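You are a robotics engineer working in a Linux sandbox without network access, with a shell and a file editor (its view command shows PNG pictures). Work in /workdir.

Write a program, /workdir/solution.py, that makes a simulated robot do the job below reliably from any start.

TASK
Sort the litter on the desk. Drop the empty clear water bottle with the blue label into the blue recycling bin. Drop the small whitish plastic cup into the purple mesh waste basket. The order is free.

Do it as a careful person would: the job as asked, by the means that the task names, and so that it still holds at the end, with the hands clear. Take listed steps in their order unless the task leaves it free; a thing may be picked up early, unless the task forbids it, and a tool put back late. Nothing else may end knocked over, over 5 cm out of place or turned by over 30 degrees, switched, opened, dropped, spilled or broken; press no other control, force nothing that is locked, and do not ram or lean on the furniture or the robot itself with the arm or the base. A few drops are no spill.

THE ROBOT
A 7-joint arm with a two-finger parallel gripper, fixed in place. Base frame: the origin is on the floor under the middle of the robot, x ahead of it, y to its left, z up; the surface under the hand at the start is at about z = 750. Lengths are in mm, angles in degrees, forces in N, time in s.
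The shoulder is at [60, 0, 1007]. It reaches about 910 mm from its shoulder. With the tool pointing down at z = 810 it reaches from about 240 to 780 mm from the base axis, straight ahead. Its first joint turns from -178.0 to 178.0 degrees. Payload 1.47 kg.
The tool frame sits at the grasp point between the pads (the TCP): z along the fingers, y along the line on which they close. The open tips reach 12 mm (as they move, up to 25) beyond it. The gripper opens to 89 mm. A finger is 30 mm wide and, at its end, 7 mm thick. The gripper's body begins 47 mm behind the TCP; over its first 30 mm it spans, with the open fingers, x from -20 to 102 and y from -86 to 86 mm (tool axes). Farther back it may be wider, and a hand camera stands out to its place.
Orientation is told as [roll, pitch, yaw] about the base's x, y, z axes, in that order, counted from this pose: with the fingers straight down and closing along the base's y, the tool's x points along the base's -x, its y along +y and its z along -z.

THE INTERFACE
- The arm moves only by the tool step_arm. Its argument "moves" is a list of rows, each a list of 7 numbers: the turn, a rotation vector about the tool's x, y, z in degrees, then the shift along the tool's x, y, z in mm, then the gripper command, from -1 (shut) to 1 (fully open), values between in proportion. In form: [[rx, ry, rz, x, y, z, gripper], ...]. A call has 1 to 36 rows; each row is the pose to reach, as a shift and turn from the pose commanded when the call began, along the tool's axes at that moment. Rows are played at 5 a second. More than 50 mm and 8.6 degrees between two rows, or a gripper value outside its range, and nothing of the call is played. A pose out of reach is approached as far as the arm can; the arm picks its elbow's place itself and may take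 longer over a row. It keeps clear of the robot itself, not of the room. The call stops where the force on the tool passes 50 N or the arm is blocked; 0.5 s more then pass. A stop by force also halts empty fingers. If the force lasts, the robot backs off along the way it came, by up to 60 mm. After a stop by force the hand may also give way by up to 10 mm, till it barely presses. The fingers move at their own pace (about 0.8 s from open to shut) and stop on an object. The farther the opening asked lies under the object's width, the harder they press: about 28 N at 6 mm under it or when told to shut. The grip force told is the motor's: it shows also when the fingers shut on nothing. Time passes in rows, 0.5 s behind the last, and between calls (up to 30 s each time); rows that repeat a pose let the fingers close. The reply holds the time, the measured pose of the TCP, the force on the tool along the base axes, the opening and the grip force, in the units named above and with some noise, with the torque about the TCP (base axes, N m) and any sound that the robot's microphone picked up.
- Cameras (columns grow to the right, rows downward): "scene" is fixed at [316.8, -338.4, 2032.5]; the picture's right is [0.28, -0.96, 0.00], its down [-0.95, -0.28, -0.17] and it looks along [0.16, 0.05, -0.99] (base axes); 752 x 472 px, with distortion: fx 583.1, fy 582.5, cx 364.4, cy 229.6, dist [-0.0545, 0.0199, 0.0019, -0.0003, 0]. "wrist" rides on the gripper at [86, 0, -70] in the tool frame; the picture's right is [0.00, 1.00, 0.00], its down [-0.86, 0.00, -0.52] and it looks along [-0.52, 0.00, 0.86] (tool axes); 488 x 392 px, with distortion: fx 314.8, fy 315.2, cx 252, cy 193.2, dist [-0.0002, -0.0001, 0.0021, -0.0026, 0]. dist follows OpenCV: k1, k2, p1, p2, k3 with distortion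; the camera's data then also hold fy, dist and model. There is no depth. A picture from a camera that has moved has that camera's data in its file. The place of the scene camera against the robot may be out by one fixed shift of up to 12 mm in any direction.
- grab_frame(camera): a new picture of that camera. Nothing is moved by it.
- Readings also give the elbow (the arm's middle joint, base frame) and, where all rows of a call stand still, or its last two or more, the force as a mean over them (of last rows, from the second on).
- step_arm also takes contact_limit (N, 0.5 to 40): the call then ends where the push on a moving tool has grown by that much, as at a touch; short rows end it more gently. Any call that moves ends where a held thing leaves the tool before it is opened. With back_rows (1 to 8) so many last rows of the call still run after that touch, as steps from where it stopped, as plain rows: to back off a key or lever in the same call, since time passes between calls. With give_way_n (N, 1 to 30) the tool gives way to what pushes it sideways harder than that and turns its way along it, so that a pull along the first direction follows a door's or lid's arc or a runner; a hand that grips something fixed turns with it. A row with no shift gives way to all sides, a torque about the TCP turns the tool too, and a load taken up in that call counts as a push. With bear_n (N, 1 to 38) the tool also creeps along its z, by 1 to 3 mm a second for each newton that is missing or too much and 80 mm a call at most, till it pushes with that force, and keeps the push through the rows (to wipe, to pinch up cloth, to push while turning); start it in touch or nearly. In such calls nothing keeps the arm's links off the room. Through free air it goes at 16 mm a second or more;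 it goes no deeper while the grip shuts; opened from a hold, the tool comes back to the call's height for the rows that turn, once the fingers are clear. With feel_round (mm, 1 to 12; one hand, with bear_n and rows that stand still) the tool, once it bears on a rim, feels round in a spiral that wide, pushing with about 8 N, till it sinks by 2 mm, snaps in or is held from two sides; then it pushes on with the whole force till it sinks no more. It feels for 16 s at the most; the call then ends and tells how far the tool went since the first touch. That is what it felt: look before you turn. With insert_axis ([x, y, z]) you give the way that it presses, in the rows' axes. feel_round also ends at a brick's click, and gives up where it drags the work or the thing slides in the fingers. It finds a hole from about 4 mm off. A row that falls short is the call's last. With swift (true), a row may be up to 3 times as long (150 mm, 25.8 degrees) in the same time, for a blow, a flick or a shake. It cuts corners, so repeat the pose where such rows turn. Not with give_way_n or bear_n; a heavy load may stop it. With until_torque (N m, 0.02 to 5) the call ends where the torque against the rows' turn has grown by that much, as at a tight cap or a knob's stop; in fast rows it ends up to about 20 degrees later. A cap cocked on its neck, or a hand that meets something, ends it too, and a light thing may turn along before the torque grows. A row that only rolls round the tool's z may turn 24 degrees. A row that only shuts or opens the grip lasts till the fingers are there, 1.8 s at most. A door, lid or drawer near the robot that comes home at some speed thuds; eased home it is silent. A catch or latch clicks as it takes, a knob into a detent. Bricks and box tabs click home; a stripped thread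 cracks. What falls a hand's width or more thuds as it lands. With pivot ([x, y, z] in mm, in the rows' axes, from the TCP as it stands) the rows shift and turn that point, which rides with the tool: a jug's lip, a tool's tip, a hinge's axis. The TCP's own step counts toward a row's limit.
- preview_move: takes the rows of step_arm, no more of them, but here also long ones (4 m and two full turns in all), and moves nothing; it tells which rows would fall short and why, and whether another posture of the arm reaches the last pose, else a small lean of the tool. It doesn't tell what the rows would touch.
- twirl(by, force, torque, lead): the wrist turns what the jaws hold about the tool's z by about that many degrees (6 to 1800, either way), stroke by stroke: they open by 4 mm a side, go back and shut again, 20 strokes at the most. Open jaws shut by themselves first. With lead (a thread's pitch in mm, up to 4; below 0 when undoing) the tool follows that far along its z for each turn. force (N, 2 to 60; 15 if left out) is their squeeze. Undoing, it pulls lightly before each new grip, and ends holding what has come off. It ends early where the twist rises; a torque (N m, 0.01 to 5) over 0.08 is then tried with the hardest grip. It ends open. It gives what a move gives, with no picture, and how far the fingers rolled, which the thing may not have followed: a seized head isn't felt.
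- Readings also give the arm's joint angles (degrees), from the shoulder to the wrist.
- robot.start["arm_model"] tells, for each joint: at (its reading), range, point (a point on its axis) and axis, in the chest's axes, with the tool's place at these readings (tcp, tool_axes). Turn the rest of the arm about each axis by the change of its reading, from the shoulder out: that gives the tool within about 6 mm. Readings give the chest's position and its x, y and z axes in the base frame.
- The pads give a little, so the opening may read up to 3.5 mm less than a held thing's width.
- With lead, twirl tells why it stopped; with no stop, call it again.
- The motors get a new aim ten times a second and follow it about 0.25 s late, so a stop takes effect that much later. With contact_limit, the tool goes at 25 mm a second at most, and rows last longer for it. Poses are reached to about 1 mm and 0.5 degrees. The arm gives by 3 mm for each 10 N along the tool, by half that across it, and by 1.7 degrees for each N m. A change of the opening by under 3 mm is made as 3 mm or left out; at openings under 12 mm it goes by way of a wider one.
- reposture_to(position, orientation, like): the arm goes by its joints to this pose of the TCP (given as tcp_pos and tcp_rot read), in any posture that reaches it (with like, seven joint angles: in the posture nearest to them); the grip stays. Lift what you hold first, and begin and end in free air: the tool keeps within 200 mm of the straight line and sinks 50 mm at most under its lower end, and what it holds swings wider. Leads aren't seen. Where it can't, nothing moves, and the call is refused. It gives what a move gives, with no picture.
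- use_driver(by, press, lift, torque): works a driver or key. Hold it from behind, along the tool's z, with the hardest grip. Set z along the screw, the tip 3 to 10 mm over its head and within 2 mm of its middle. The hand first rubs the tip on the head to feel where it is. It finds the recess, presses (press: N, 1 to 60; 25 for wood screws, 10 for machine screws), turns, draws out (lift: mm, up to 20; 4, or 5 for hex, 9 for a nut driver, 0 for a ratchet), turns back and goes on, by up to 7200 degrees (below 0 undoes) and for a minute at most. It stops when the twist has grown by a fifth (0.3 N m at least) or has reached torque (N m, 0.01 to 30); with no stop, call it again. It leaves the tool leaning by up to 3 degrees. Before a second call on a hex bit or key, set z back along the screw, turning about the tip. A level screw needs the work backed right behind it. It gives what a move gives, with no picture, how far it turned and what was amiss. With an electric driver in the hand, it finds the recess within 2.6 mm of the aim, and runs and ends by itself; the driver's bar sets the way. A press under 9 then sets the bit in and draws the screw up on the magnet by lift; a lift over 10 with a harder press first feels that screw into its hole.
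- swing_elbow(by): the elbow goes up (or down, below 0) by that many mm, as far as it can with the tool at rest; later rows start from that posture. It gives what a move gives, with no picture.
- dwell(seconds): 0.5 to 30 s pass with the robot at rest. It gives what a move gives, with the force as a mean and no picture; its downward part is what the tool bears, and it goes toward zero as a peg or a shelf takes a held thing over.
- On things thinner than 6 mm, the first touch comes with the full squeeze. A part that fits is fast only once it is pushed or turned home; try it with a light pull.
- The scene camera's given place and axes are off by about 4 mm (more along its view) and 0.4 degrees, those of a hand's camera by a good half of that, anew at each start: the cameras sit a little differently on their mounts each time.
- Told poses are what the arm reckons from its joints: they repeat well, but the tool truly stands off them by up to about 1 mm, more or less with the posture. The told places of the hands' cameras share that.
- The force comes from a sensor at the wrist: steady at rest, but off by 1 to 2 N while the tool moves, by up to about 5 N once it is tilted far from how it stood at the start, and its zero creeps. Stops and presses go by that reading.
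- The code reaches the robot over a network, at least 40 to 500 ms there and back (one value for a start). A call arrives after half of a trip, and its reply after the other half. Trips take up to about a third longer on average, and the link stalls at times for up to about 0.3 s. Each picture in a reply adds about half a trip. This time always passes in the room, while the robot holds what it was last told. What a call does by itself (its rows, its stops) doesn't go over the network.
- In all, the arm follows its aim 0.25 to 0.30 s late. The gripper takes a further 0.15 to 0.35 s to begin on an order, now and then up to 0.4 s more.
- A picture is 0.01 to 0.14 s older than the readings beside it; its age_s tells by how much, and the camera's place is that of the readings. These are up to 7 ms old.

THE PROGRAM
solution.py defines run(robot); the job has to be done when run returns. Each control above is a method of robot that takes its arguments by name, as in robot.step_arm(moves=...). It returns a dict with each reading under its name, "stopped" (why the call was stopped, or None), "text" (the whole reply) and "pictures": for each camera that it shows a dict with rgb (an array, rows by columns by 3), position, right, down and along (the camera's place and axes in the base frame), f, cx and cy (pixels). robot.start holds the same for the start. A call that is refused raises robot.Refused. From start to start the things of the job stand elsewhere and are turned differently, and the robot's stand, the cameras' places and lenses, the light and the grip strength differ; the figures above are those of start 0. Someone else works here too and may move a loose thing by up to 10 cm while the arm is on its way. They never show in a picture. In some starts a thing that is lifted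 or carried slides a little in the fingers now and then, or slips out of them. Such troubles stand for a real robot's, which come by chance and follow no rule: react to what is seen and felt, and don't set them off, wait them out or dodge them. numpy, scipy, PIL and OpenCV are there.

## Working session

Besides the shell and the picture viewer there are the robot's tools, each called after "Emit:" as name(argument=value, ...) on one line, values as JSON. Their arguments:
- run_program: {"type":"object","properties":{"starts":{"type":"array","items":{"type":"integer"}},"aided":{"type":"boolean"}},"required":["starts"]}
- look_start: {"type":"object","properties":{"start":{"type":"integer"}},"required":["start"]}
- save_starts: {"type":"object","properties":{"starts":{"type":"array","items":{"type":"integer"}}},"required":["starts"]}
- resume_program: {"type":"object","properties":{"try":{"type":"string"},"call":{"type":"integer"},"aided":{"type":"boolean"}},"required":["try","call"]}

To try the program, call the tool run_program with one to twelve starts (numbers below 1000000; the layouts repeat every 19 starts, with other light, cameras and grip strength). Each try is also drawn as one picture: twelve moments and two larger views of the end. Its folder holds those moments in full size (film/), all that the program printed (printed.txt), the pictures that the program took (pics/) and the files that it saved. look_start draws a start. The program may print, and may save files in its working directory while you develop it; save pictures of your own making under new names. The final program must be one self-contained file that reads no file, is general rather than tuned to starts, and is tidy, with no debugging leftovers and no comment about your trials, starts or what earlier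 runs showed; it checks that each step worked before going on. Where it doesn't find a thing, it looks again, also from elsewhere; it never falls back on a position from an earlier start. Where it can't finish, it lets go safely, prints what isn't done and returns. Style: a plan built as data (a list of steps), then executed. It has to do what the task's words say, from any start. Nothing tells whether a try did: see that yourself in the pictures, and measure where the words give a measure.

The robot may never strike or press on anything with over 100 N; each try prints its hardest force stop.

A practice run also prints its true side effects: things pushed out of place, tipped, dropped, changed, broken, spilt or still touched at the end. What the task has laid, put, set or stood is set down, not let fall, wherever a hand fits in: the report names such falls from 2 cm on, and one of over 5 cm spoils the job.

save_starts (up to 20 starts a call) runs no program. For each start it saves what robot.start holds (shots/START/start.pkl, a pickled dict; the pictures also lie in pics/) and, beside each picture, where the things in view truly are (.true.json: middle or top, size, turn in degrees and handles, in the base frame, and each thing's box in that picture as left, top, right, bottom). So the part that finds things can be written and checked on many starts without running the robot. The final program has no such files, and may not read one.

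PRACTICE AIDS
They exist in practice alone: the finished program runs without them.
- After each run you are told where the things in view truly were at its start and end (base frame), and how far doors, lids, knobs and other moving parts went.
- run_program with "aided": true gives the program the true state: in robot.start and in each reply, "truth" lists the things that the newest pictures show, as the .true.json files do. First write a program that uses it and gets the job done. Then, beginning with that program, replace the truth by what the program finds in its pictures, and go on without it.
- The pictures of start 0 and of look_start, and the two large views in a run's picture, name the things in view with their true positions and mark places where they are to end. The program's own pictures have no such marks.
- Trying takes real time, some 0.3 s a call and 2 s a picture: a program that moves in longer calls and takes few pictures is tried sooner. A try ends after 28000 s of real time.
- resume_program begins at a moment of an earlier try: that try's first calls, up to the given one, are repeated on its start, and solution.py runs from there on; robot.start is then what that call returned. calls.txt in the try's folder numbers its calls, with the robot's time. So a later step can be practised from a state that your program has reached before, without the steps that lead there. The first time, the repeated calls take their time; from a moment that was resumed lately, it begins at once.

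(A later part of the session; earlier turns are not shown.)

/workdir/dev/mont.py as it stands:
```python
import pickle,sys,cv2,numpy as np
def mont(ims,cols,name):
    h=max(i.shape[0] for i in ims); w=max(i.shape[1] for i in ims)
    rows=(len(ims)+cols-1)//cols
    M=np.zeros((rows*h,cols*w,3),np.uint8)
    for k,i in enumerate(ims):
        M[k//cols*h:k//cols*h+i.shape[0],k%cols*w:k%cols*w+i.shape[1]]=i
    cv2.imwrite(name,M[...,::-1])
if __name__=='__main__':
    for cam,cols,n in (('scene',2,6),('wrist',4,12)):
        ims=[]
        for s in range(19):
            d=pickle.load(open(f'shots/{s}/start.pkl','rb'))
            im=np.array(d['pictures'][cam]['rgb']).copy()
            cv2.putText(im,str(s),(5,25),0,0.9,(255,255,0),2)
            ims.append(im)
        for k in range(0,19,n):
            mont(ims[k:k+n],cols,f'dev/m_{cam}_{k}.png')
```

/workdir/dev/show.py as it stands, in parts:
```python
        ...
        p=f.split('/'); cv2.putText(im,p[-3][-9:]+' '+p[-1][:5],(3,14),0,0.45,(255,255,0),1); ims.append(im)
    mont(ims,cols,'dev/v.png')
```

Emit:
run_program(starts=[0,1,3,6,7,12], aided=true)

```text
start 0: the program ran to its end; ended at 52 s after 28 calls; force stops 0; side effects: none; picture: runs/004_start0/film.png
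truly, at the start (base frame, mm): empty water bottle middle [660.0, 169.0, 781.0], turned 89.0 degrees; recycling bin middle [610.0, -200.0, 885.0], turned -90.0 degrees; plastic cup middle [442.0, 0.0, 790.0], turned 134.0 degrees; waste basket middle [531.0, -640.0, 872.0], turned 84.0 degrees
truly, at the end (base frame, mm): empty water bottle middle [660.0, 169.0, 781.0], turned 89.0 degrees; recycling bin middle [610.0, -200.0, 885.0], turned -90.0 degrees; plastic cup middle [485.0, -54.0, 790.0], turned 134.0 degrees; waste basket middle [531.0, -640.0, 872.0], turned 84.0 degrees; bottle cap middle [553.0, 169.0, 780.0], turned 89.0 degrees; spare black cable plug middle [840.0, -5.0, 754.0], turned 91.0 degrees; spare black cable plug middle [863.0, 14.0, 754.0], turned 105.0 degrees; spare black cable middle [843.0, -132.0, 753.0]; white line cord middle [865.0, -118.0, 776.0]; small power strip switch middle [870.0, 127.0, 779.0], turned to 12.0 degrees (shut -12.0, open 12.0); small power strip middle [883.0, 74.0, 763.0], turned -76.0 degrees; desktop adapter middle [889.0, 49.0, 785.0], turned -76.0 degrees
truly, parts that move: small power strip switch turns from -12 (shut) to 12 (open) degrees: 12 at the start, 12 to 12 on the way, 12 at the end
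90.1] F [-0.2, -0.2, 0.7] w 88.8 f 0.0 None []
go 8.7 [441.3, -0.5, 869.1] [0.1, 0.1, -90.2] F [-0.2, -0.1, -0.1] w 88.8 f 0.0 None []
down 10.2 [442.6, -0.3, 805.2] [0.1, 0.0, -90.1] F [-0.2, 0.0, 0.2] w 88.8 f 0.0 None []
grip w72 11.4 [442.5, -0.3, 805.2] [0.2, 0.0, -90.1] F [-0.15, 0.03, 0.18] w 72.0 f 0.0 None []
  dwell 12.6 [442.6, -0.3, 805.3] [0.2, 0.0, -90.1] F [-0.15, 0.02, 0.19] w 72.0 f 0.1 None []
  dwell 15.2 [442.5, -0.3, 805.3] [0.2, 0.0, -90.1] F [-0.12, 0.03, 0.23] w 72.0 f 0.1 None []
grip w69 16.7 [442.5, -0.3, 805.3] [0.2, 0.0, -90.1] F [-0.09, 0.05, 0.24] w 68.8 f 0.1 None []
  dwell 17.8 [442.5, -0.3, 805.3] [0.2, 0.0, -90.1] F [-0.1, 0.07, 0.24] w 68.8 f 0.1 None []
  dwell 20.4 [442.6, -0.3, 805.3] [0.2, 0.0, -90.1] F [-0.1, 0.07, 0.24] w 68.8 f 0.1 None []
grip w66 21.9 [442.5, -0.3, 805.3] [0.2, 0.0, -90.1] F [-0.11, 0.06, 0.24] w 66.0 f 0.1 None []
  dwell 23.0 [442.5, -0.3, 805.3] [0.2, 0.0, -90.1] F [-0.12, 0.04, 0.24] w 66.0 f 0.0 None []
  dwell 25.7 [442.6, -0.3, 805.3] [0.2, 0.0, -90.1] F [-0.14, 0.04, 0.25] w 66.0 f 0.1 None []
grip w63 27.1 [442.5, -0.3, 805.3] [0.2, 0.0, -90.1] F [-0.16, 0.04, 0.22] w 62.8 f 0.0 None []
  dwell 28.2 [442.6, -0.3, 805.3] [0.2, 0.0, -90.1] F [-0.12, 0.07, 0.23] w 62.8 f 0.1 None []
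  dwell 30.9 [442.6, -0.3, 805.3] [0.2, 0.0, -90.1] F [-0.12, 0.05, 0.22] w 62.8 f 0.1 None []
grip w60 32.4 [442.5, -0.3, 805.3] [0.2, 0.0, -90.1] F [-0.1, 0.04, 0.22] w 60.0 f 0.1 None []
  dwell 33.5 [442.5, -0.3, 805.3] [0.2, 0.0, -90.1] F [-0.09, 0.07, 0.2] w 60.0 f 0.0 None []
  dwell 36.1 [442.5, -0.3, 805.3] [0.2, 0.0, -90.1] F [-0.09, 0.04, 0.17] w 60.0 f 0.1 None []
grip w57 37.6 [442.5, -0.3, 805.3] [0.2, 0.0, -90.1] F [-0.08, 0.07, 0.18] w 56.8 f 0.1 None []
  dwell 38.7 [442.5, -0.3, 805.3] [0.2, 0.0, -90.1] F [-0.05, 0.08, 0.19] w 56.8 f 0.1 None []
  dwell 41.4 [442.5, -0.3, 805.3] [0.2, 0.0, -90.1] F [-0.01, 0.07, 0.14] w 56.8 f 0.1 None []
grip w54 42.8 [442.5, -0.3, 805.3] [0.2, 0.0, -90.1] F [0.02, 0.04, 0.17] w 54.0 f 0.1 None []
  dwell 44.0 [442.5, -0.3, 805.3] [0.2, 0.0, -90.1] F [0.05, 0.02, 0.18] w 54.0 f 0.0 None []
  dwell 46.6 [442.6, -0.3, 805.3] [0.2, 0.0, -90.1] F [0.03, 0.01, 0.22] w 54.0 f 0.0 None []
grip w51 48.0 [442.6, -0.3, 805.3] [0.2, 0.0, -90.1] F [0.07, 0.03, 0.26] w 50.8 f 0.1 None []
  dwell 49.2 [442.6, -0.3, 805.3] [0.2, 0.0, -90.1] F [0.07, 0.0, 0.3] w 50.8 f 0.0 None []
  dwell 51.8 [442.6, -0.3, 805.3] [0.2, 0.0, -90.1] F [0.06, 0.02, 0.28] w 50.8 f 0.1 None []

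start 1: the program ran to its end; ended at 51 s after 25 calls; force stops 0; side effects: cup broken; cup is still touched; picture: runs/004_start1/film.png
truly, at the start (base frame, mm): empty water bottle middle [660.0, 219.0, 781.0], turned 89.0 degrees; recycling bin middle [491.0, -268.0, 885.0], turned -162.0 degrees; plastic cup middle [430.0, 249.0, 790.0], turned -149.0 degrees; waste basket middle [607.0, -559.0, 872.0], turned -176.0 degrees
truly, at the end (base frame, mm): empty water bottle middle [660.0, 219.0, 781.0], turned 89.0 degrees; recycling bin middle [491.0, -268.0, 885.0], turned -162.0 degrees; plastic cup middle [431.0, 249.0, 790.0], turned -149.0 degrees; waste basket middle [607.0, -559.0, 872.0], turned -176.0 degrees; bottle cap middle [553.0, 219.0, 780.0], turned 89.0 degrees; plastic wrapper middle [782.0, 425.0, 761.0], its own corners [[762.0, 569.0, 778.0], [791.0, 282.0, 777.0], [802.0, 281.0, 778.0], [773.0, 568.0, 777.0]], 52% lying open; tangled dark cable middle [869.0, 228.0, 765.0]; small power strip switch middle [870.0, 177.0, 779.0], turned to 12.0 degrees (shut -12.0, open 12.0); small strip's lead middle [875.0, 254.0, 758.0]
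truly, parts that move: small power strip switch turns from -12 (shut) to 12 (open) degrees: 12 at the start, 12 to 12 on the way, 12 at the end
EXP 805 71
rep 4.0 [480.1, 0.2, 1249.3] [-0.1, -0.1, -179.8] F [0.4, 0.0, 0.2] w 88.9 f 0.1 None []
go 7.4 [430.7, 279.1, 1099.7] [0.0, -0.4, -90.2] F [0.4, -0.3, -0.1] w 88.9 f 0.0 None []
go 9.6 [430.6, 249.4, 870.8] [0.0, -0.4, -90.3] F [-0.2, -0.1, 0.0] w 88.9 f 0.1 None []
down 11.2 [430.2, 249.7, 803.9] [-0.1, -0.4, -90.3] F [0.0, -0.1, 0.4] w 88.9 f 0.1 None []
grip w71 12.7 [430.3, 249.7, 804.2] [0.0, -0.4, -90.3] F [0.09, 0.06, 0.4] w 70.7 f 0.1 None []
  dwell 14.0 [430.3, 249.7, 804.3] [0.0, -0.4, -90.3] F [0.09, 0.02, 0.41] w 70.7 f 0.1 None []
  dwell 16.9 [430.3, 249.7, 804.3] [0.0, -0.4, -90.3] F [0.1, 0.01, 0.37] w 70.7 f 0.0 None []
grip w68 18.5 [430.3, 249.7, 804.3] [0.0, -0.4, -90.3] F [0.08, -0.01, 0.38] w 68.1 f 0.2 None []
  dwell 19.8 [430.3, 249.7, 804.3] [0.0, -0.4, -90.3] F [0.06, -0.01, 0.39] w 68.1 f 0.1 None []
  dwell 22.6 [430.3, 249.7, 804.3] [0.0, -0.4, -90.3] F [0.07, -0.06, 0.43] w 68.1 f 0.1 None []
grip w65 24.2 [430.3, 249.7, 804.3] [0.0, -0.4, -90.3] F [0.04, -0.06, 0.44] w 65.3 f 0.5 None []
  dwell 25.5 [430.3, 249.7, 804.3] [0.0, -0.4, -90.3] F [0.04, -0.05, 0.47] w 65.3 f 0.7 None []
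  dwell 28.3 [430.3, 249.7, 804.3] [0.0, -0.4, -90.3] F [0.03, -0.01, 0.5] w 65.3 f 0.2 None []
grip w62 29.6 [430.2, 249.7, 805.0] [0.0, -0.4, -90.3] F [-0.1, -0.14, 1.42] w 62.9 f 3.6 None []
  dwell 30.9 [430.2, 249.7, 805.0] [0.0, -0.4, -90.3] F [0.0, -0.04, 2.58] w 62.9 f 3.3 None []
  dwell 33.7 [430.2, 249.6, 805.0] [0.0, -0.4, -90.3] F [0.21, 0.11, 2.72] w 62.9 f 3.6 None []
grip w59 35.2 [430.2, 249.6, 804.9] [0.0, -0.4, -90.3] F [-0.08, -0.04, 3.1] w 61.9 f 7.1 None []
  dwell 36.5 [430.2, 249.6, 804.9] [0.0, -0.4, -90.3] F [-0.18, -0.04, 3.2] w 61.9 f 6.6 None []
  dwell 39.3 [430.2, 249.7, 804.9] [0.0, -0.4, -90.3] F [-0.16, -0.03, 3.22] w 61.9 f 7.2 None []
grip w56 41.5 [430.3, 249.5, 805.7] [0.1, -0.4, -90.3] F [-0.38, -0.18, 2.53] w 58.5 f 6.5 None []
  dwell 42.8 [430.4, 249.6, 805.8] [0.1, -0.3, -90.3] F [-0.69, -0.43, 3.49] w 58.5 f 5.9 None []
  dwell 45.7 [430.4, 249.6, 805.9] [0.1, -0.3, -90.3] F [-0.64, -0.4, 3.58] w 58.5 f 6.3 None []
grip w53 47.1 [430.5, 249.7, 805.7] [0.1, -0.3, -90.3] F [-0.38, -0.24, 3.05] w 56.4 f 9.8 None ['heard: crack']
  dwell 48.5 [430.6, 249.7, 805.8] [0.1, -0.3, -90.3] F [-0.49, -0.37, 3.82] w 55.9 f 9.6 None []
  dwell 51.3 [430.7, 249.8, 805.8] [0.1, -0.3, -90.3] F [-0.27, -0.31, 3.69] w 55.9 f 8.9 None []

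start 3: the program ran to its end; ended at 51 s after 25 calls; force stops 0; side effects: cup broken; cup is still touched; picture: runs/004_start3/film.png
truly, at the start (base frame, mm): empty water bottle middle [610.0, 269.0, 781.0], turned 89.0 degrees; recycling bin middle [497.0, -164.0, 885.0], turned 78.0 degrees; plastic cup middle [397.0, 249.0, 790.0], turned 104.0 degrees; waste basket middle [527.0, -464.0, 872.0], turned -69.0 degrees
truly, at the end (base frame, mm): empty water bottle middle [610.0, 269.0, 781.0], turned 89.0 degrees; recycling bin middle [497.0, -164.0, 885.0], turned 78.0 degrees; plastic cup middle [397.0, 249.0, 790.0], turned 104.0 degrees; waste basket middle [527.0, -464.0, 872.0], turned -69.0 degrees; bottle cap middle [503.0, 269.0, 780.0], turned 89.0 degrees; plastic wrapper middle [732.0, 475.0, 761.0], its own corners [[712.0, 619.0, 778.0], [741.0, 332.0, 777.0], [753.0, 331.0, 778.0], [723.0, 618.0, 777.0]], 52% lying open; small power strip switch middle [820.0, 227.0, 779.0], turned to 12.0 degrees (shut -12.0, open 12.0); tangled dark cable middle [819.0, 278.0, 765.0]; spare black cable plug middle [790.0, 95.0, 754.0], turned 91.0 degrees; small strip's lead middle [825.0, 304.0, 758.0]; spare black cable plug middle [813.0, 114.0, 754.0], turned 105.0 degrees; small power strip middle [833.0, 174.0, 763.0], turned -76.0 degrees
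truly, parts that move: small power strip switch turns from -12 (shut) to 12 (open) degrees: 12 at the start, 12 to 12 on the way, 12 at the end
EXP 805 70
rep 3.6 [480.1, -0.2, 1249.8] [0.0, -0.1, -180.0] F [-0.1, 0.0, 0.1] w 88.8 f 0.1 None []
go 6.9 [397.5, 279.9, 1100.1] [-0.1, -0.1, -90.2] F [0.0, 0.5, -0.1] w 88.8 f 0.0 None []
go 9.1 [397.3, 248.4, 869.7] [-0.2, -0.1, -90.3] F [0.1, 0.1, -0.1] w 88.8 f 0.1 None []
down 10.7 [397.8, 249.8, 805.3] [0.0, 0.0, -89.7] F [0.1, 0.0, 0.1] w 88.8 f 0.0 None []
grip w70 12.5 [397.7, 249.7, 805.5] [0.0, 0.1, -89.8] F [-0.05, -0.1, 0.09] w 70.0 f 0.1 None []
  dwell 13.8 [397.7, 249.7, 805.5] [0.0, 0.1, -89.8] F [-0.06, -0.09, 0.11] w 70.0 f 0.0 None []
  dwell 16.6 [397.7, 249.7, 805.5] [0.0, 0.1, -89.8] F [-0.09, -0.1, 0.11] w 70.0 f 0.1 None []
grip w67 18.3 [397.7, 249.7, 805.5] [0.0, 0.1, -89.8] F [-0.09, -0.09, 0.08] w 66.8 f 0.0 None []
  dwell 19.7 [397.7, 249.7, 805.5] [0.0, 0.1, -89.8] F [-0.08, -0.06, 0.08] w 66.8 f 0.1 None []
  dwell 22.5 [397.7, 249.7, 805.5] [0.0, 0.1, -89.8] F [-0.09, -0.06, 0.05] w 66.8 f 0.1 None []
grip w64 24.1 [397.8, 249.7, 805.8] [0.0, 0.1, -89.8] F [-0.11, -0.12, 0.56] w 64.8 f 1.1 None []
  dwell 25.5 [397.8, 249.7, 805.8] [0.0, 0.1, -89.8] F [-0.02, -0.06, 1.03] w 64.8 f 1.5 None []
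  dwell 28.3 [397.8, 249.7, 805.8] [0.0, 0.0, -89.8] F [0.07, -0.02, 1.04] w 64.8 f 1.1 None []
grip w61 29.8 [397.9, 249.8, 805.9] [0.1, 0.1, -89.8] F [-0.33, -0.27, 2.32] w 62.9 f 4.8 None []
  dwell 31.1 [397.9, 249.8, 805.9] [0.1, 0.1, -89.8] F [-0.52, -0.36, 2.98] w 62.9 f 4.6 None []
  dwell 33.9 [397.9, 249.8, 805.9] [0.1, 0.1, -89.8] F [-0.46, -0.32, 2.93] w 62.9 f 4.8 None []
grip w58 35.4 [397.9, 249.8, 805.6] [0.1, 0.1, -89.8] F [-0.36, -0.29, 2.5] w 62.0 f 8.2 None []
  dwell 36.7 [397.9, 249.8, 805.6] [0.1, 0.1, -89.8] F [0.05, -0.08, 2.29] w 61.6 f 8.4 None []
  dwell 39.5 [397.9, 249.8, 805.6] [0.1, 0.1, -89.8] F [0.17, 0.0, 2.28] w 61.6 f 8.3 None []
grip w55 41.3 [397.9, 249.8, 806.4] [0.1, 0.1, -89.8] F [-0.18, -0.09, 2.25] w 58.4 f 9.0 None ['heard: crack']
  dwell 42.7 [397.9, 249.7, 806.4] [0.1, 0.1, -89.8] F [-0.14, 0.0, 3.07] w 58.4 f 8.2 None []
  dwell 45.6 [398.1, 249.7, 806.7] [0.1, 0.1, -89.8] F [0.0, -0.01, 3.03] w 58.4 f 8.5 None []
grip w52 46.8 [397.4, 249.8, 806.7] [0.1, 0.1, -89.8] F [0.36, 0.02, 2.72] w 56.8 f 12.0 None []
  dwell 48.1 [397.5, 249.9, 806.9] [0.1, 0.1, -89.7] F [-0.22, -0.64, 3.67] w 56.0 f 10.5 None []
  dwell 50.9 [397.6, 250.0, 806.9] [0.1, 0.2, -89.8] F [-0.1, -0.49, 3.55] w 56.0 f 10.8 None []

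start 6: the program ran to its end; ended at 50 s after 28 calls; force stops 0; side effects: none; picture: runs/004_start6/film.png
truly, at the start (base frame, mm): empty water bottle middle [610.0, 269.0, 781.0], turned 89.0 degrees; recycling bin middle [466.0, -32.0, 885.0], turned -141.0 degrees; plastic cup middle [383.0, 273.0, 790.0], turned 42.0 degrees; waste basket middle [526.0, -423.0, 872.0], turned -62.0 degrees
truly, at the end (base frame, mm): empty water bottle middle [610.0, 269.0, 781.0], turned 89.0 degrees; recycling bin middle [466.0, -32.0, 885.0], turned -141.0 degrees; plastic cup middle [346.0, 332.0, 790.0], turned 43.0 degrees; waste basket middle [526.0, -423.0, 872.0], turned -62.0 degrees; bottle cap middle [503.0, 269.0, 780.0], turned 89.0 degrees; plastic wrapper middle [732.0, 475.0, 761.0], its own corners [[712.0, 619.0, 778.0], [741.0, 332.0, 777.0], [753.0, 331.0, 778.0], [723.0, 618.0, 777.0]], 52% lying open; tangled dark cable middle [819.0, 278.0, 765.0]; small power strip switch middle [820.0, 227.0, 779.0], turned to 12.0 degrees (shut -12.0, open 12.0); small strip's lead middle [825.0, 304.0, 758.0]
truly, parts that move: small power strip switch turns from -12 (shut) to 12 (open) degrees: 12 at the start, 12 to 12 on the way, 12 at the end
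89.9] F [0.0, 0.0, 0.7] w 88.8 f 0.0 None []
go 8.4 [381.7, 273.7, 870.0] [0.1, 0.1, -90.1] F [0.0, 0.5, 0.2] w 88.8 f 0.1 None []
down 9.6 [382.5, 272.7, 820.8] [0.1, 0.1, -90.1] F [0.1, 0.1, 0.4] w 88.8 f 0.0 None []
grip w72 10.8 [382.3, 272.6, 820.8] [0.1, 0.1, -90.1] F [0.06, 0.02, 0.3] w 72.0 f 0.0 None []
  dwell 11.9 [382.4, 272.6, 820.9] [0.1, 0.1, -90.1] F [0.07, 0.01, 0.32] w 72.0 f 0.3 None []
  dwell 14.5 [382.4, 272.6, 820.9] [0.1, 0.1, -90.1] F [0.04, 0.01, 0.32] w 72.0 f 0.0 None []
grip w69 15.8 [382.0, 272.6, 821.9] [0.1, 0.1, -90.1] F [0.1, 0.12, 0.28] w 68.7 f 0.0 None []
  dwell 16.9 [382.0, 272.6, 821.9] [0.1, 0.1, -90.1] F [0.15, 0.17, 0.3] w 68.7 f 0.1 None []
  dwell 19.5 [382.0, 272.6, 822.0] [0.1, 0.1, -90.1] F [0.13, 0.16, 0.29] w 68.7 f 0.1 None []
grip w66 20.8 [382.0, 272.6, 821.9] [0.1, 0.1, -90.1] F [0.13, 0.16, 0.27] w 66.0 f 0.1 None []
  dwell 21.9 [382.0, 272.6, 821.9] [0.1, 0.1, -90.1] F [0.13, 0.14, 0.3] w 66.0 f 0.2 None []
  dwell 24.5 [382.0, 272.6, 821.9] [0.1, 0.1, -90.1] F [0.14, 0.16, 0.31] w 66.0 f 0.1 None []
grip w63 25.9 [382.0, 272.6, 822.0] [0.1, 0.1, -90.1] F [0.16, 0.14, 0.3] w 62.7 f 0.0 None []
  dwell 26.9 [382.0, 272.6, 821.9] [0.1, 0.1, -90.1] F [0.15, 0.12, 0.3] w 62.7 f 0.1 None []
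  dwell 29.5 [382.0, 272.6, 821.9] [0.1, 0.1, -90.1] F [0.15, 0.11, 0.29] w 62.7 f 0.1 None []
grip w60 30.9 [382.0, 272.6, 821.9] [0.1, 0.1, -90.1] F [0.15, 0.12, 0.29] w 60.0 f 0.0 None []
  dwell 32.0 [382.0, 272.6, 821.9] [0.1, 0.1, -90.1] F [0.14, 0.13, 0.31] w 60.0 f 0.0 None []
  dwell 34.5 [382.0, 272.6, 821.9] [0.1, 0.1, -90.1] F [0.13, 0.11, 0.32] w 60.0 f 0.1 None []
grip w57 35.9 [382.0, 272.6, 821.9] [0.1, 0.1, -90.1] F [0.14, 0.1, 0.33] w 56.7 f 0.0 None []
  dwell 37.0 [382.0, 272.6, 821.9] [0.1, 0.1, -90.1] F [0.13, 0.09, 0.32] w 56.7 f 0.1 None []
  dwell 39.6 [382.0, 272.6, 821.9] [0.1, 0.1, -90.1] F [0.13, 0.09, 0.33] w 56.7 f 0.2 None []
grip w54 40.9 [382.0, 272.6, 821.9] [0.1, 0.1, -90.1] F [0.15, 0.12, 0.32] w 54.0 f 0.2 None []
  dwell 42.0 [382.0, 272.6, 821.9] [0.1, 0.1, -90.1] F [0.14, 0.12, 0.32] w 54.0 f 0.0 None []
  dwell 44.6 [382.0, 272.6, 821.9] [0.1, 0.1, -90.1] F [0.16, 0.12, 0.31] w 54.0 f 0.0 None []
grip w51 45.9 [382.0, 272.6, 821.9] [0.1, 0.1, -90.1] F [0.17, 0.08, 0.32] w 50.7 f 0.0 None []
  dwell 47.0 [382.0, 272.6, 821.9] [0.1, 0.1, -90.1] F [0.18, 0.09, 0.34] w 50.7 f 0.0 None []
  dwell 49.6 [382.0, 272.6, 821.9] [0.1, 0.1, -90.1] F [0.16, 0.07, 0.34] w 50.7 f 0.0 None []

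start 7: the program ran to its end; ended at 49 s after 28 calls; force stops 1, the hardest at 50 N; side effects: cup broken; cup is still touched; picture: runs/004_start7/film.png
truly, at the start (base frame, mm): empty water bottle middle [710.0, 169.0, 781.0], turned 89.0 degrees; recycling bin middle [626.0, -200.0, 885.0], turned -91.0 degrees; plastic cup middle [450.0, 58.0, 790.0], turned 159.0 degrees; waste basket middle [622.0, -595.0, 872.0], turned 127.0 degrees
truly, at the end (base frame, mm): empty water bottle middle [710.0, 169.0, 781.0], turned 89.0 degrees; recycling bin middle [626.0, -200.0, 885.0], turned -91.0 degrees; plastic cup middle [451.0, 58.0, 790.0], turned 154.0 degrees; waste basket middle [622.0, -595.0, 872.0], turned 127.0 degrees; bottle cap middle [603.0, 169.0, 780.0], turned 89.0 degrees; spare black cable plug middle [890.0, -5.0, 754.0], turned 91.0 degrees
451.0, 58.6, 791.2] [0.2, -0.2, -90.1] F [-0.05, 0.22, 1.86] w 68.3 f 5.5 None []
  dwell 23.9 [449.4, 58.5, 791.2] [0.0, -0.3, -90.0] F [-0.04, 0.05, 2.73] w 66.7 f 0.8 the force on the tool passed its limit at 50 N (the readings are from after the stop); the commanded pose is now the measured one ['stops so far: 1, the hardest at 50 N', 'stopped: the force on the tool passed its limit at 50 N (the readings are from after the stop); the commanded pose is now the measured one']
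grip w63 25.3 [450.2, 58.3, 792.1] [0.1, -0.2, -90.0] F [0.02, 0.03, 3.35] w 63.9 f 3.2 None ['stops so far: 1, the hardest at 50 N']
  dwell 26.3 [450.0, 58.3, 791.8] [0.1, -0.2, -90.0] F [0.02, 0.08, 3.72] w 63.9 f 3.2 None ['stops so far: 1, the hardest at 50 N']
  dwell 28.9 [450.0, 58.3, 791.6] [0.0, -0.2, -90.0] F [0.23, 0.17, 3.02] w 63.9 f 4.0 None ['stops so far: 1, the hardest at 50 N']
grip w60 30.3 [450.3, 58.3, 791.9] [0.1, -0.2, -90.0] F [0.11, 0.08, 3.56] w 62.8 f 4.9 None ['stops so far: 1, the hardest at 50 N']
  dwell 31.3 [450.2, 58.3, 791.9] [0.1, -0.2, -90.0] F [-0.11, -0.08, 3.46] w 62.8 f 5.0 None ['stops so far: 1, the hardest at 50 N']
  dwell 33.9 [450.2, 58.4, 791.9] [0.0, -0.2, -90.0] F [0.06, -0.03, 3.45] w 62.8 f 5.1 None ['stops so far: 1, the hardest at 50 N']
grip w57 35.1 [450.4, 58.4, 792.3] [0.0, -0.2, -90.0] F [-0.13, -0.17, 3.96] w 61.2 f 7.1 None ['stops so far: 1, the hardest at 50 N']
  dwell 36.2 [450.4, 58.3, 792.4] [0.1, -0.2, -90.1] F [-0.09, -0.39, 4.66] w 60.7 f 7.4 None ['stops so far: 1, the hardest at 50 N']
  dwell 38.7 [450.6, 58.4, 792.6] [0.1, -0.2, -90.0] F [0.04, -0.35, 4.82] w 60.7 f 7.1 None ['stops so far: 1, the hardest at 50 N']
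grip w54 40.5 [450.7, 58.3, 793.7] [0.1, -0.2, -90.0] F [-0.49, -0.17, 6.96] w 58.0 f 6.2 None ['stops so far: 1, the hardest at 50 N']
  dwell 41.5 [450.8, 58.3, 793.7] [0.2, -0.2, -90.0] F [-0.4, -0.2, 7.24] w 58.0 f 6.4 None ['stops so far: 1, the hardest at 50 N']
  dwell 44.1 [450.8, 58.3, 793.7] [0.2, -0.2, -90.1] F [-0.4, -0.24, 7.21] w 58.0 f 6.5 None ['stops so far: 1, the hardest at 50 N']
grip w51 45.8 [451.1, 58.3, 794.1] [0.3, -0.2, -90.0] F [-1.09, -0.11, 8.13] w 56.4 f 10.1 None ['stops so far: 1, the hardest at 50 N']
  dwell 46.8 [451.0, 58.3, 794.0] [0.4, -0.2, -90.0] F [-0.33, 0.11, 7.49] w 55.9 f 10.0 None ['stops so far: 1, the hardest at 50 N']
  dwell 49.4 [451.0, 58.2, 793.9] [0.4, -0.2, -90.0] F [-0.28, 0.08, 7.33] w 55.9 f 9.3 None ['stops so far: 1, the hardest at 50 N']

start 12: the program ran to its end; ended at 46 s after 25 calls; force stops 0; side effects: cup broken; cup is still touched; picture: runs/004_start12/film.png
truly, at the start (base frame, mm): empty water bottle middle [610.0, 219.0, 781.0], turned 89.0 degrees; recycling bin middle [488.0, -76.0, 885.0], turned -115.0 degrees; plastic cup middle [414.0, 228.0, 790.0], turned 89.0 degrees; waste basket middle [525.0, -495.0, 872.0], turned 0.0 degrees
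truly, at the end (base frame, mm): empty water bottle middle [610.0, 219.0, 781.0], turned 89.0 degrees; recycling bin middle [488.0, -76.0, 885.0], turned -115.0 degrees; plastic cup middle [415.0, 228.0, 790.0], turned 89.0 degrees; waste basket middle [525.0, -495.0, 872.0], turned 0.0 degrees; bottle cap middle [503.0, 219.0, 780.0], turned 89.0 degrees; plastic wrapper middle [732.0, 425.0, 761.0], its own corners [[712.0, 569.0, 778.0], [741.0, 282.0, 777.0], [752.0, 281.0, 778.0], [723.0, 568.0, 777.0]], 52% lying open; tangled dark cable middle [819.0, 228.0, 765.0]; small power strip switch middle [820.0, 177.0, 779.0], turned to 12.0 degrees (shut -12.0, open 12.0); small strip's lead middle [825.0, 254.0, 758.0]; spare black cable plug middle [790.0, 45.0, 754.0], turned 91.0 degrees; small power strip middle [833.0, 124.0, 763.0], turned -76.0 degrees; spare black cable plug middle [813.0, 64.0, 754.0], turned 105.0 degrees; desktop adapter middle [839.0, 99.0, 785.0], turned -76.0 degrees
truly, parts that move: small power strip switch turns from -12 (shut) to 12 (open) degrees: 12 at the start, 12 to 12 on the way, 12 at the end
EXP 815 71
rep 3.8 [479.6, -0.4, 1249.6] [-0.2, 0.1, 179.9] F [0.1, 0.3, -0.4] w 88.8 f 0.0 None []
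go 7.0 [413.1, 258.2, 1099.7] [0.0, -0.2, -89.8] F [-0.3, -0.3, 0.0] w 88.8 f 0.1 None []
go 8.9 [414.3, 227.5, 870.2] [0.0, -0.2, -89.9] F [0.0, -0.1, 0.3] w 88.8 f 0.0 None []
down 10.2 [413.8, 227.6, 814.5] [0.0, -0.2, -89.9] F [0.1, -0.6, 0.0] w 88.8 f 0.2 None []
grip w71 11.4 [413.8, 227.5, 814.6] [0.0, -0.2, -89.9] F [0.04, -0.46, 0.02] w 70.8 f 0.0 None []
  dwell 12.6 [413.8, 227.5, 814.6] [0.0, -0.2, -89.9] F [0.09, -0.46, 0.04] w 70.8 f 0.1 None []
  dwell 15.2 [413.8, 227.5, 814.6] [0.0, -0.2, -89.9] F [0.09, -0.47, 0.03] w 70.8 f 0.0 None []
grip w68 16.6 [413.8, 227.5, 814.6] [0.0, -0.2, -89.9] F [0.07, -0.52, -0.01] w 68.0 f 0.2 None []
  dwell 17.8 [413.8, 227.5, 814.6] [0.0, -0.2, -89.9] F [0.04, -0.53, -0.05] w 68.0 f 0.1 None []
  dwell 20.4 [413.8, 227.5, 814.6] [0.0, -0.2, -89.9] F [0.05, -0.55, -0.03] w 68.0 f 0.1 None []
grip w65 21.9 [413.8, 227.5, 814.8] [0.0, -0.2, -89.9] F [0.06, -0.57, 0.22] w 65.2 f 0.0 None []
  dwell 23.0 [413.8, 227.5, 814.8] [0.0, -0.2, -89.9] F [0.09, -0.57, 0.38] w 65.2 f 0.7 None []
  dwell 25.7 [413.8, 227.5, 814.8] [0.0, -0.2, -89.9] F [0.11, -0.56, 0.42] w 65.2 f 0.8 None []
grip w62 26.9 [414.1, 227.8, 815.4] [0.0, -0.2, -89.9] F [0.04, -0.53, 0.89] w 63.2 f 4.0 None []
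  dwell 28.1 [414.1, 227.8, 815.4] [0.0, -0.2, -89.9] F [0.18, -0.44, 1.74] w 63.2 f 4.8 None []
  dwell 30.7 [414.1, 227.8, 815.3] [0.0, -0.2, -89.9] F [0.31, -0.32, 1.84] w 63.2 f 4.4 None []
grip w59 32.0 [414.1, 227.8, 815.6] [0.1, -0.2, -89.9] F [-0.27, -0.68, 3.1] w 62.0 f 7.2 None []
  dwell 33.2 [414.1, 227.8, 815.6] [0.1, -0.2, -89.9] F [-0.39, -0.78, 3.44] w 62.0 f 7.2 None []
  dwell 35.8 [414.2, 227.9, 815.6] [0.1, -0.2, -89.9] F [-0.33, -0.73, 3.37] w 62.0 f 7.2 None []
grip w56 37.4 [414.0, 227.6, 816.0] [0.1, -0.1, -89.9] F [-0.49, -0.85, 3.88] w 59.2 f 8.4 None []
  dwell 38.6 [414.1, 227.6, 816.0] [0.1, -0.1, -89.9] F [-0.41, -0.77, 4.0] w 59.2 f 8.2 None []
  dwell 41.2 [414.2, 227.6, 816.0] [0.1, -0.1, -89.9] F [-0.26, -0.62, 3.86] w 59.2 f 8.4 None []
grip w53 42.5 [413.7, 227.6, 816.5] [0.1, -0.1, -89.9] F [0.39, -0.68, 3.77] w 56.8 f 9.5 None ['heard: crack']
  dwell 43.7 [413.8, 227.7, 816.5] [0.1, -0.1, -89.9] F [-0.6, -1.04, 5.26] w 56.8 f 9.7 None []
  dwell 46.3 [414.0, 227.8, 816.5] [0.1, -0.1, -89.9] F [-0.35, -0.88, 5.12] w 56.8 f 9.4 None []
```

```bash
cd /workdir; cat > dev/geo.py <<'E'
import pickle,json,numpy as np,cv2,sys,glob
sys.path.insert(0,'dev')
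from mont import mont
def proj(c,P):
    d=P-np.array(c['position']); z=d@np.array(c['along']); x=d@np.array(c['right'])/z; y=d@np.array(c['down'])/z
    k1,k2,p1,p2,k3=c['dist']; r=x*x+y*y; s=1+k1*r+k2*r*r+k3*r**3
    return np.stack([c['f']*(x*s+2*p1*x*y+p2*(r+2*x*x))+c['cx'],c['fy']*(y*s+p1*(r+2*y*y)+2*p2*x*y)+c['cy']],-1)
def load(f):
    c=json.load(open(f[:-4]+'.json')); c['rgb']=cv2.imread(f)[...,::-1].copy(); return c
def gam(im,g=0.65): return (255*(im/255.)**g).astype(np.uint8)
def rect(c,z,x0,x1,y0,y1,s=1.):
    X,Y=np.meshgrid(np.arange(x1,x0,-s),np.arange(y1,y0,-s),indexing='ij')
    uv=proj(c,np.stack([X,Y,0*X+z],-1)).astype(np.float32)
    return cv2.remap(np.ascontiguousarray(c['rgb']),uv[...,0],uv[...,1],cv2.INTER_CUBIC)
def circ(im,c,p,r,sc,ax=(0,0,1),col=(255,255,0)):
    ax=np.array(ax,float); u=np.cross(ax,[0.3,0.5,0.8]); u/=np.linalg.norm(u); v=np.cross(ax,u)
    t=np.linspace(0,2*np.pi,40)[:,None]
    for q in (proj(c,np.array(p)+r*(np.cos(t)*u+np.sin(t)*v))+.5)*sc-.5: cv2.circle(im,(int(round(q[0])),int(round(q[1]))),1,col,-1)
E
cat > dev/t.py <<'E'
from geo import *
ims=[]
for s in (4,6):
    c=load(f'shots/{s}/pics/000_wrist.png'); T={t['name']:t['centre'] for t in json.load(open(f'shots/{s}/pics/000_scene.true.json'))['things']}
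    im=cv2.resize(gam(c['rgb']),None,fx=1.6,fy=1.6)
    b=T['recycling bin']; circ(im,c,[*b[:2],1020],120,1.6); circ(im,c,[*b[:2],750],88,1.6)
    b=T['waste basket']; circ(im,c,[*b[:2],993],111,1.6); circ(im,c,[*b[:2],750],78,1.6)
    b=T['plastic cup']; circ(im,c,[*b[:2],830],33,1.6); circ(im,c,[*b[:2],750],22,1.6)
    ims.append(im)
c=load('shots/0/pics/000_scene.png'); im=gam(rect(c,750,200,1000,-900,500,1.8))
for x in range(200,1000,100): cv2.putText(im,'-%d'%x,(0,int((1000-x)/1.8)+4),0,.4,(255,255,0))
ims.append(im)
c=load('shots/3/pics/000_wrist.png'); im=gam(rect(c,781,470,750,200,340,0.5))
for x in range(480,750,20): cv2.putText(im,'-%d'%(x-610),(0,int((750-x)/.5)+4),0,.4,(255,255,0))
ims.append(im)
mont(ims,2,'dev/v.png')
E
PYTHONPATH=dev python3 dev/t.py
```

```text
Traceback (most recent call last):
  File "/workdir/dev/t.py", line 1, in <module>
    from geo import *
  File "/workdir/dev/geo.py", line 1, in <module>
    import pickle,json,numpy as np,cv2,sys,glob
ModuleNotFoundError: No module named 'cv2'
```

View /workdir/dev/v.png

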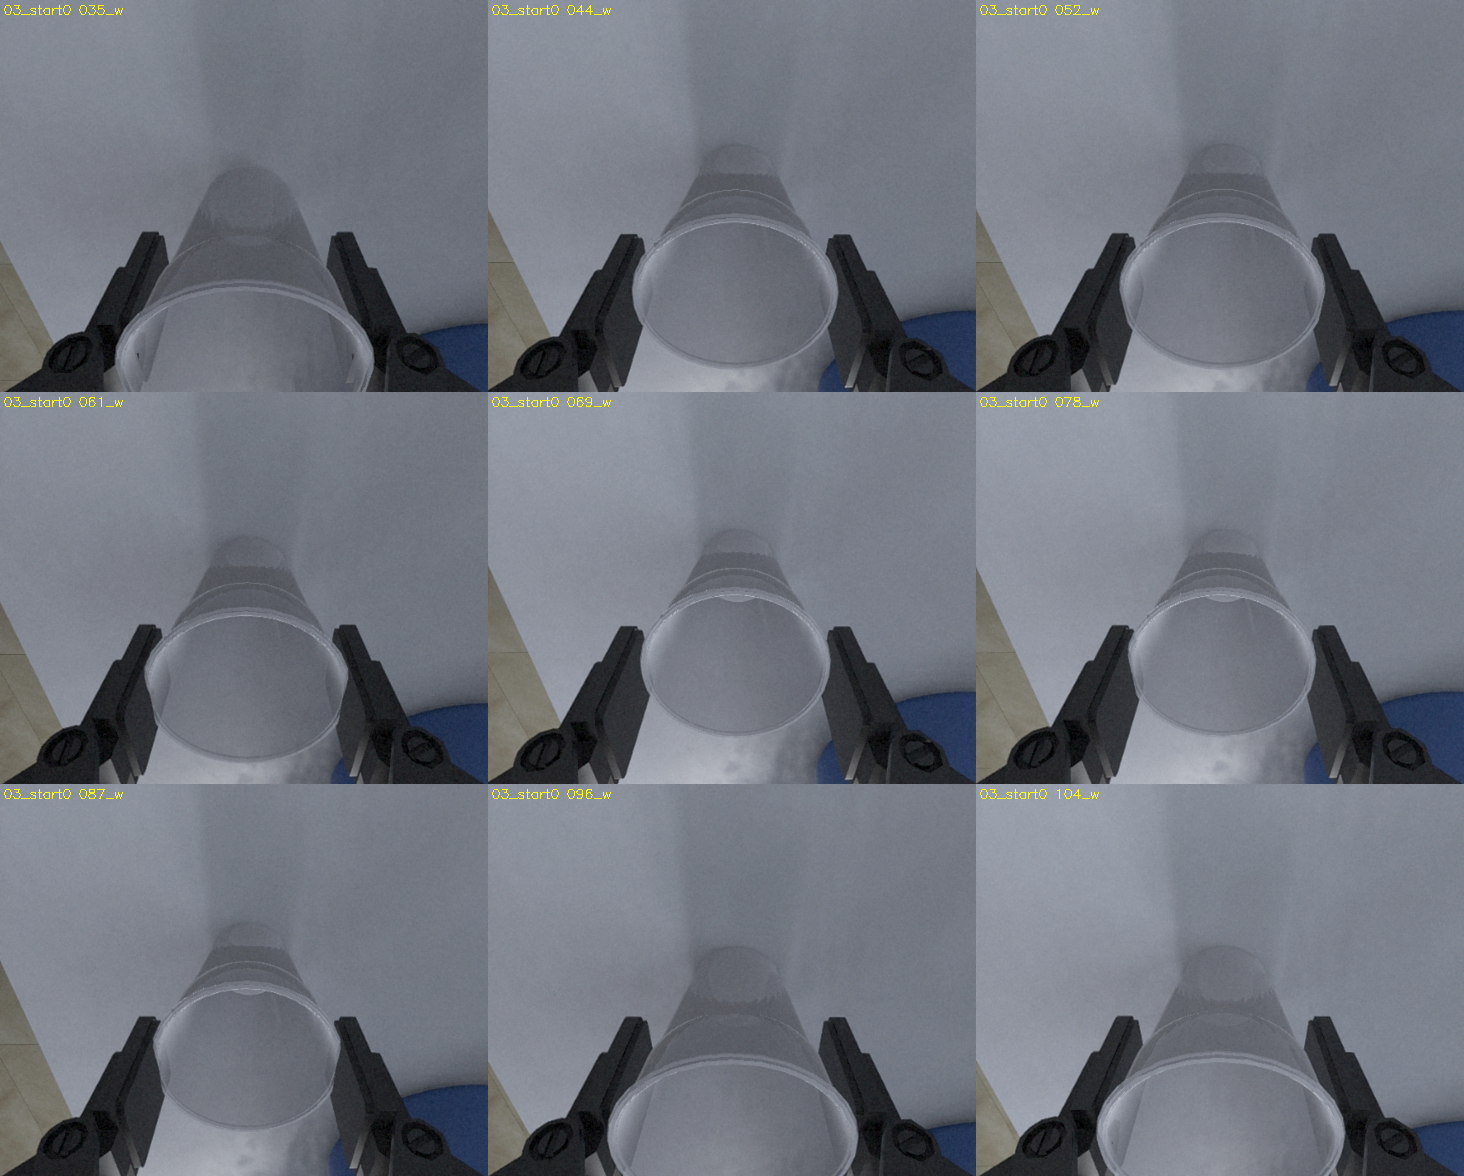

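```bash
cd /workdir; python3 dev/t.py && echo ok
```

```text
ok
```

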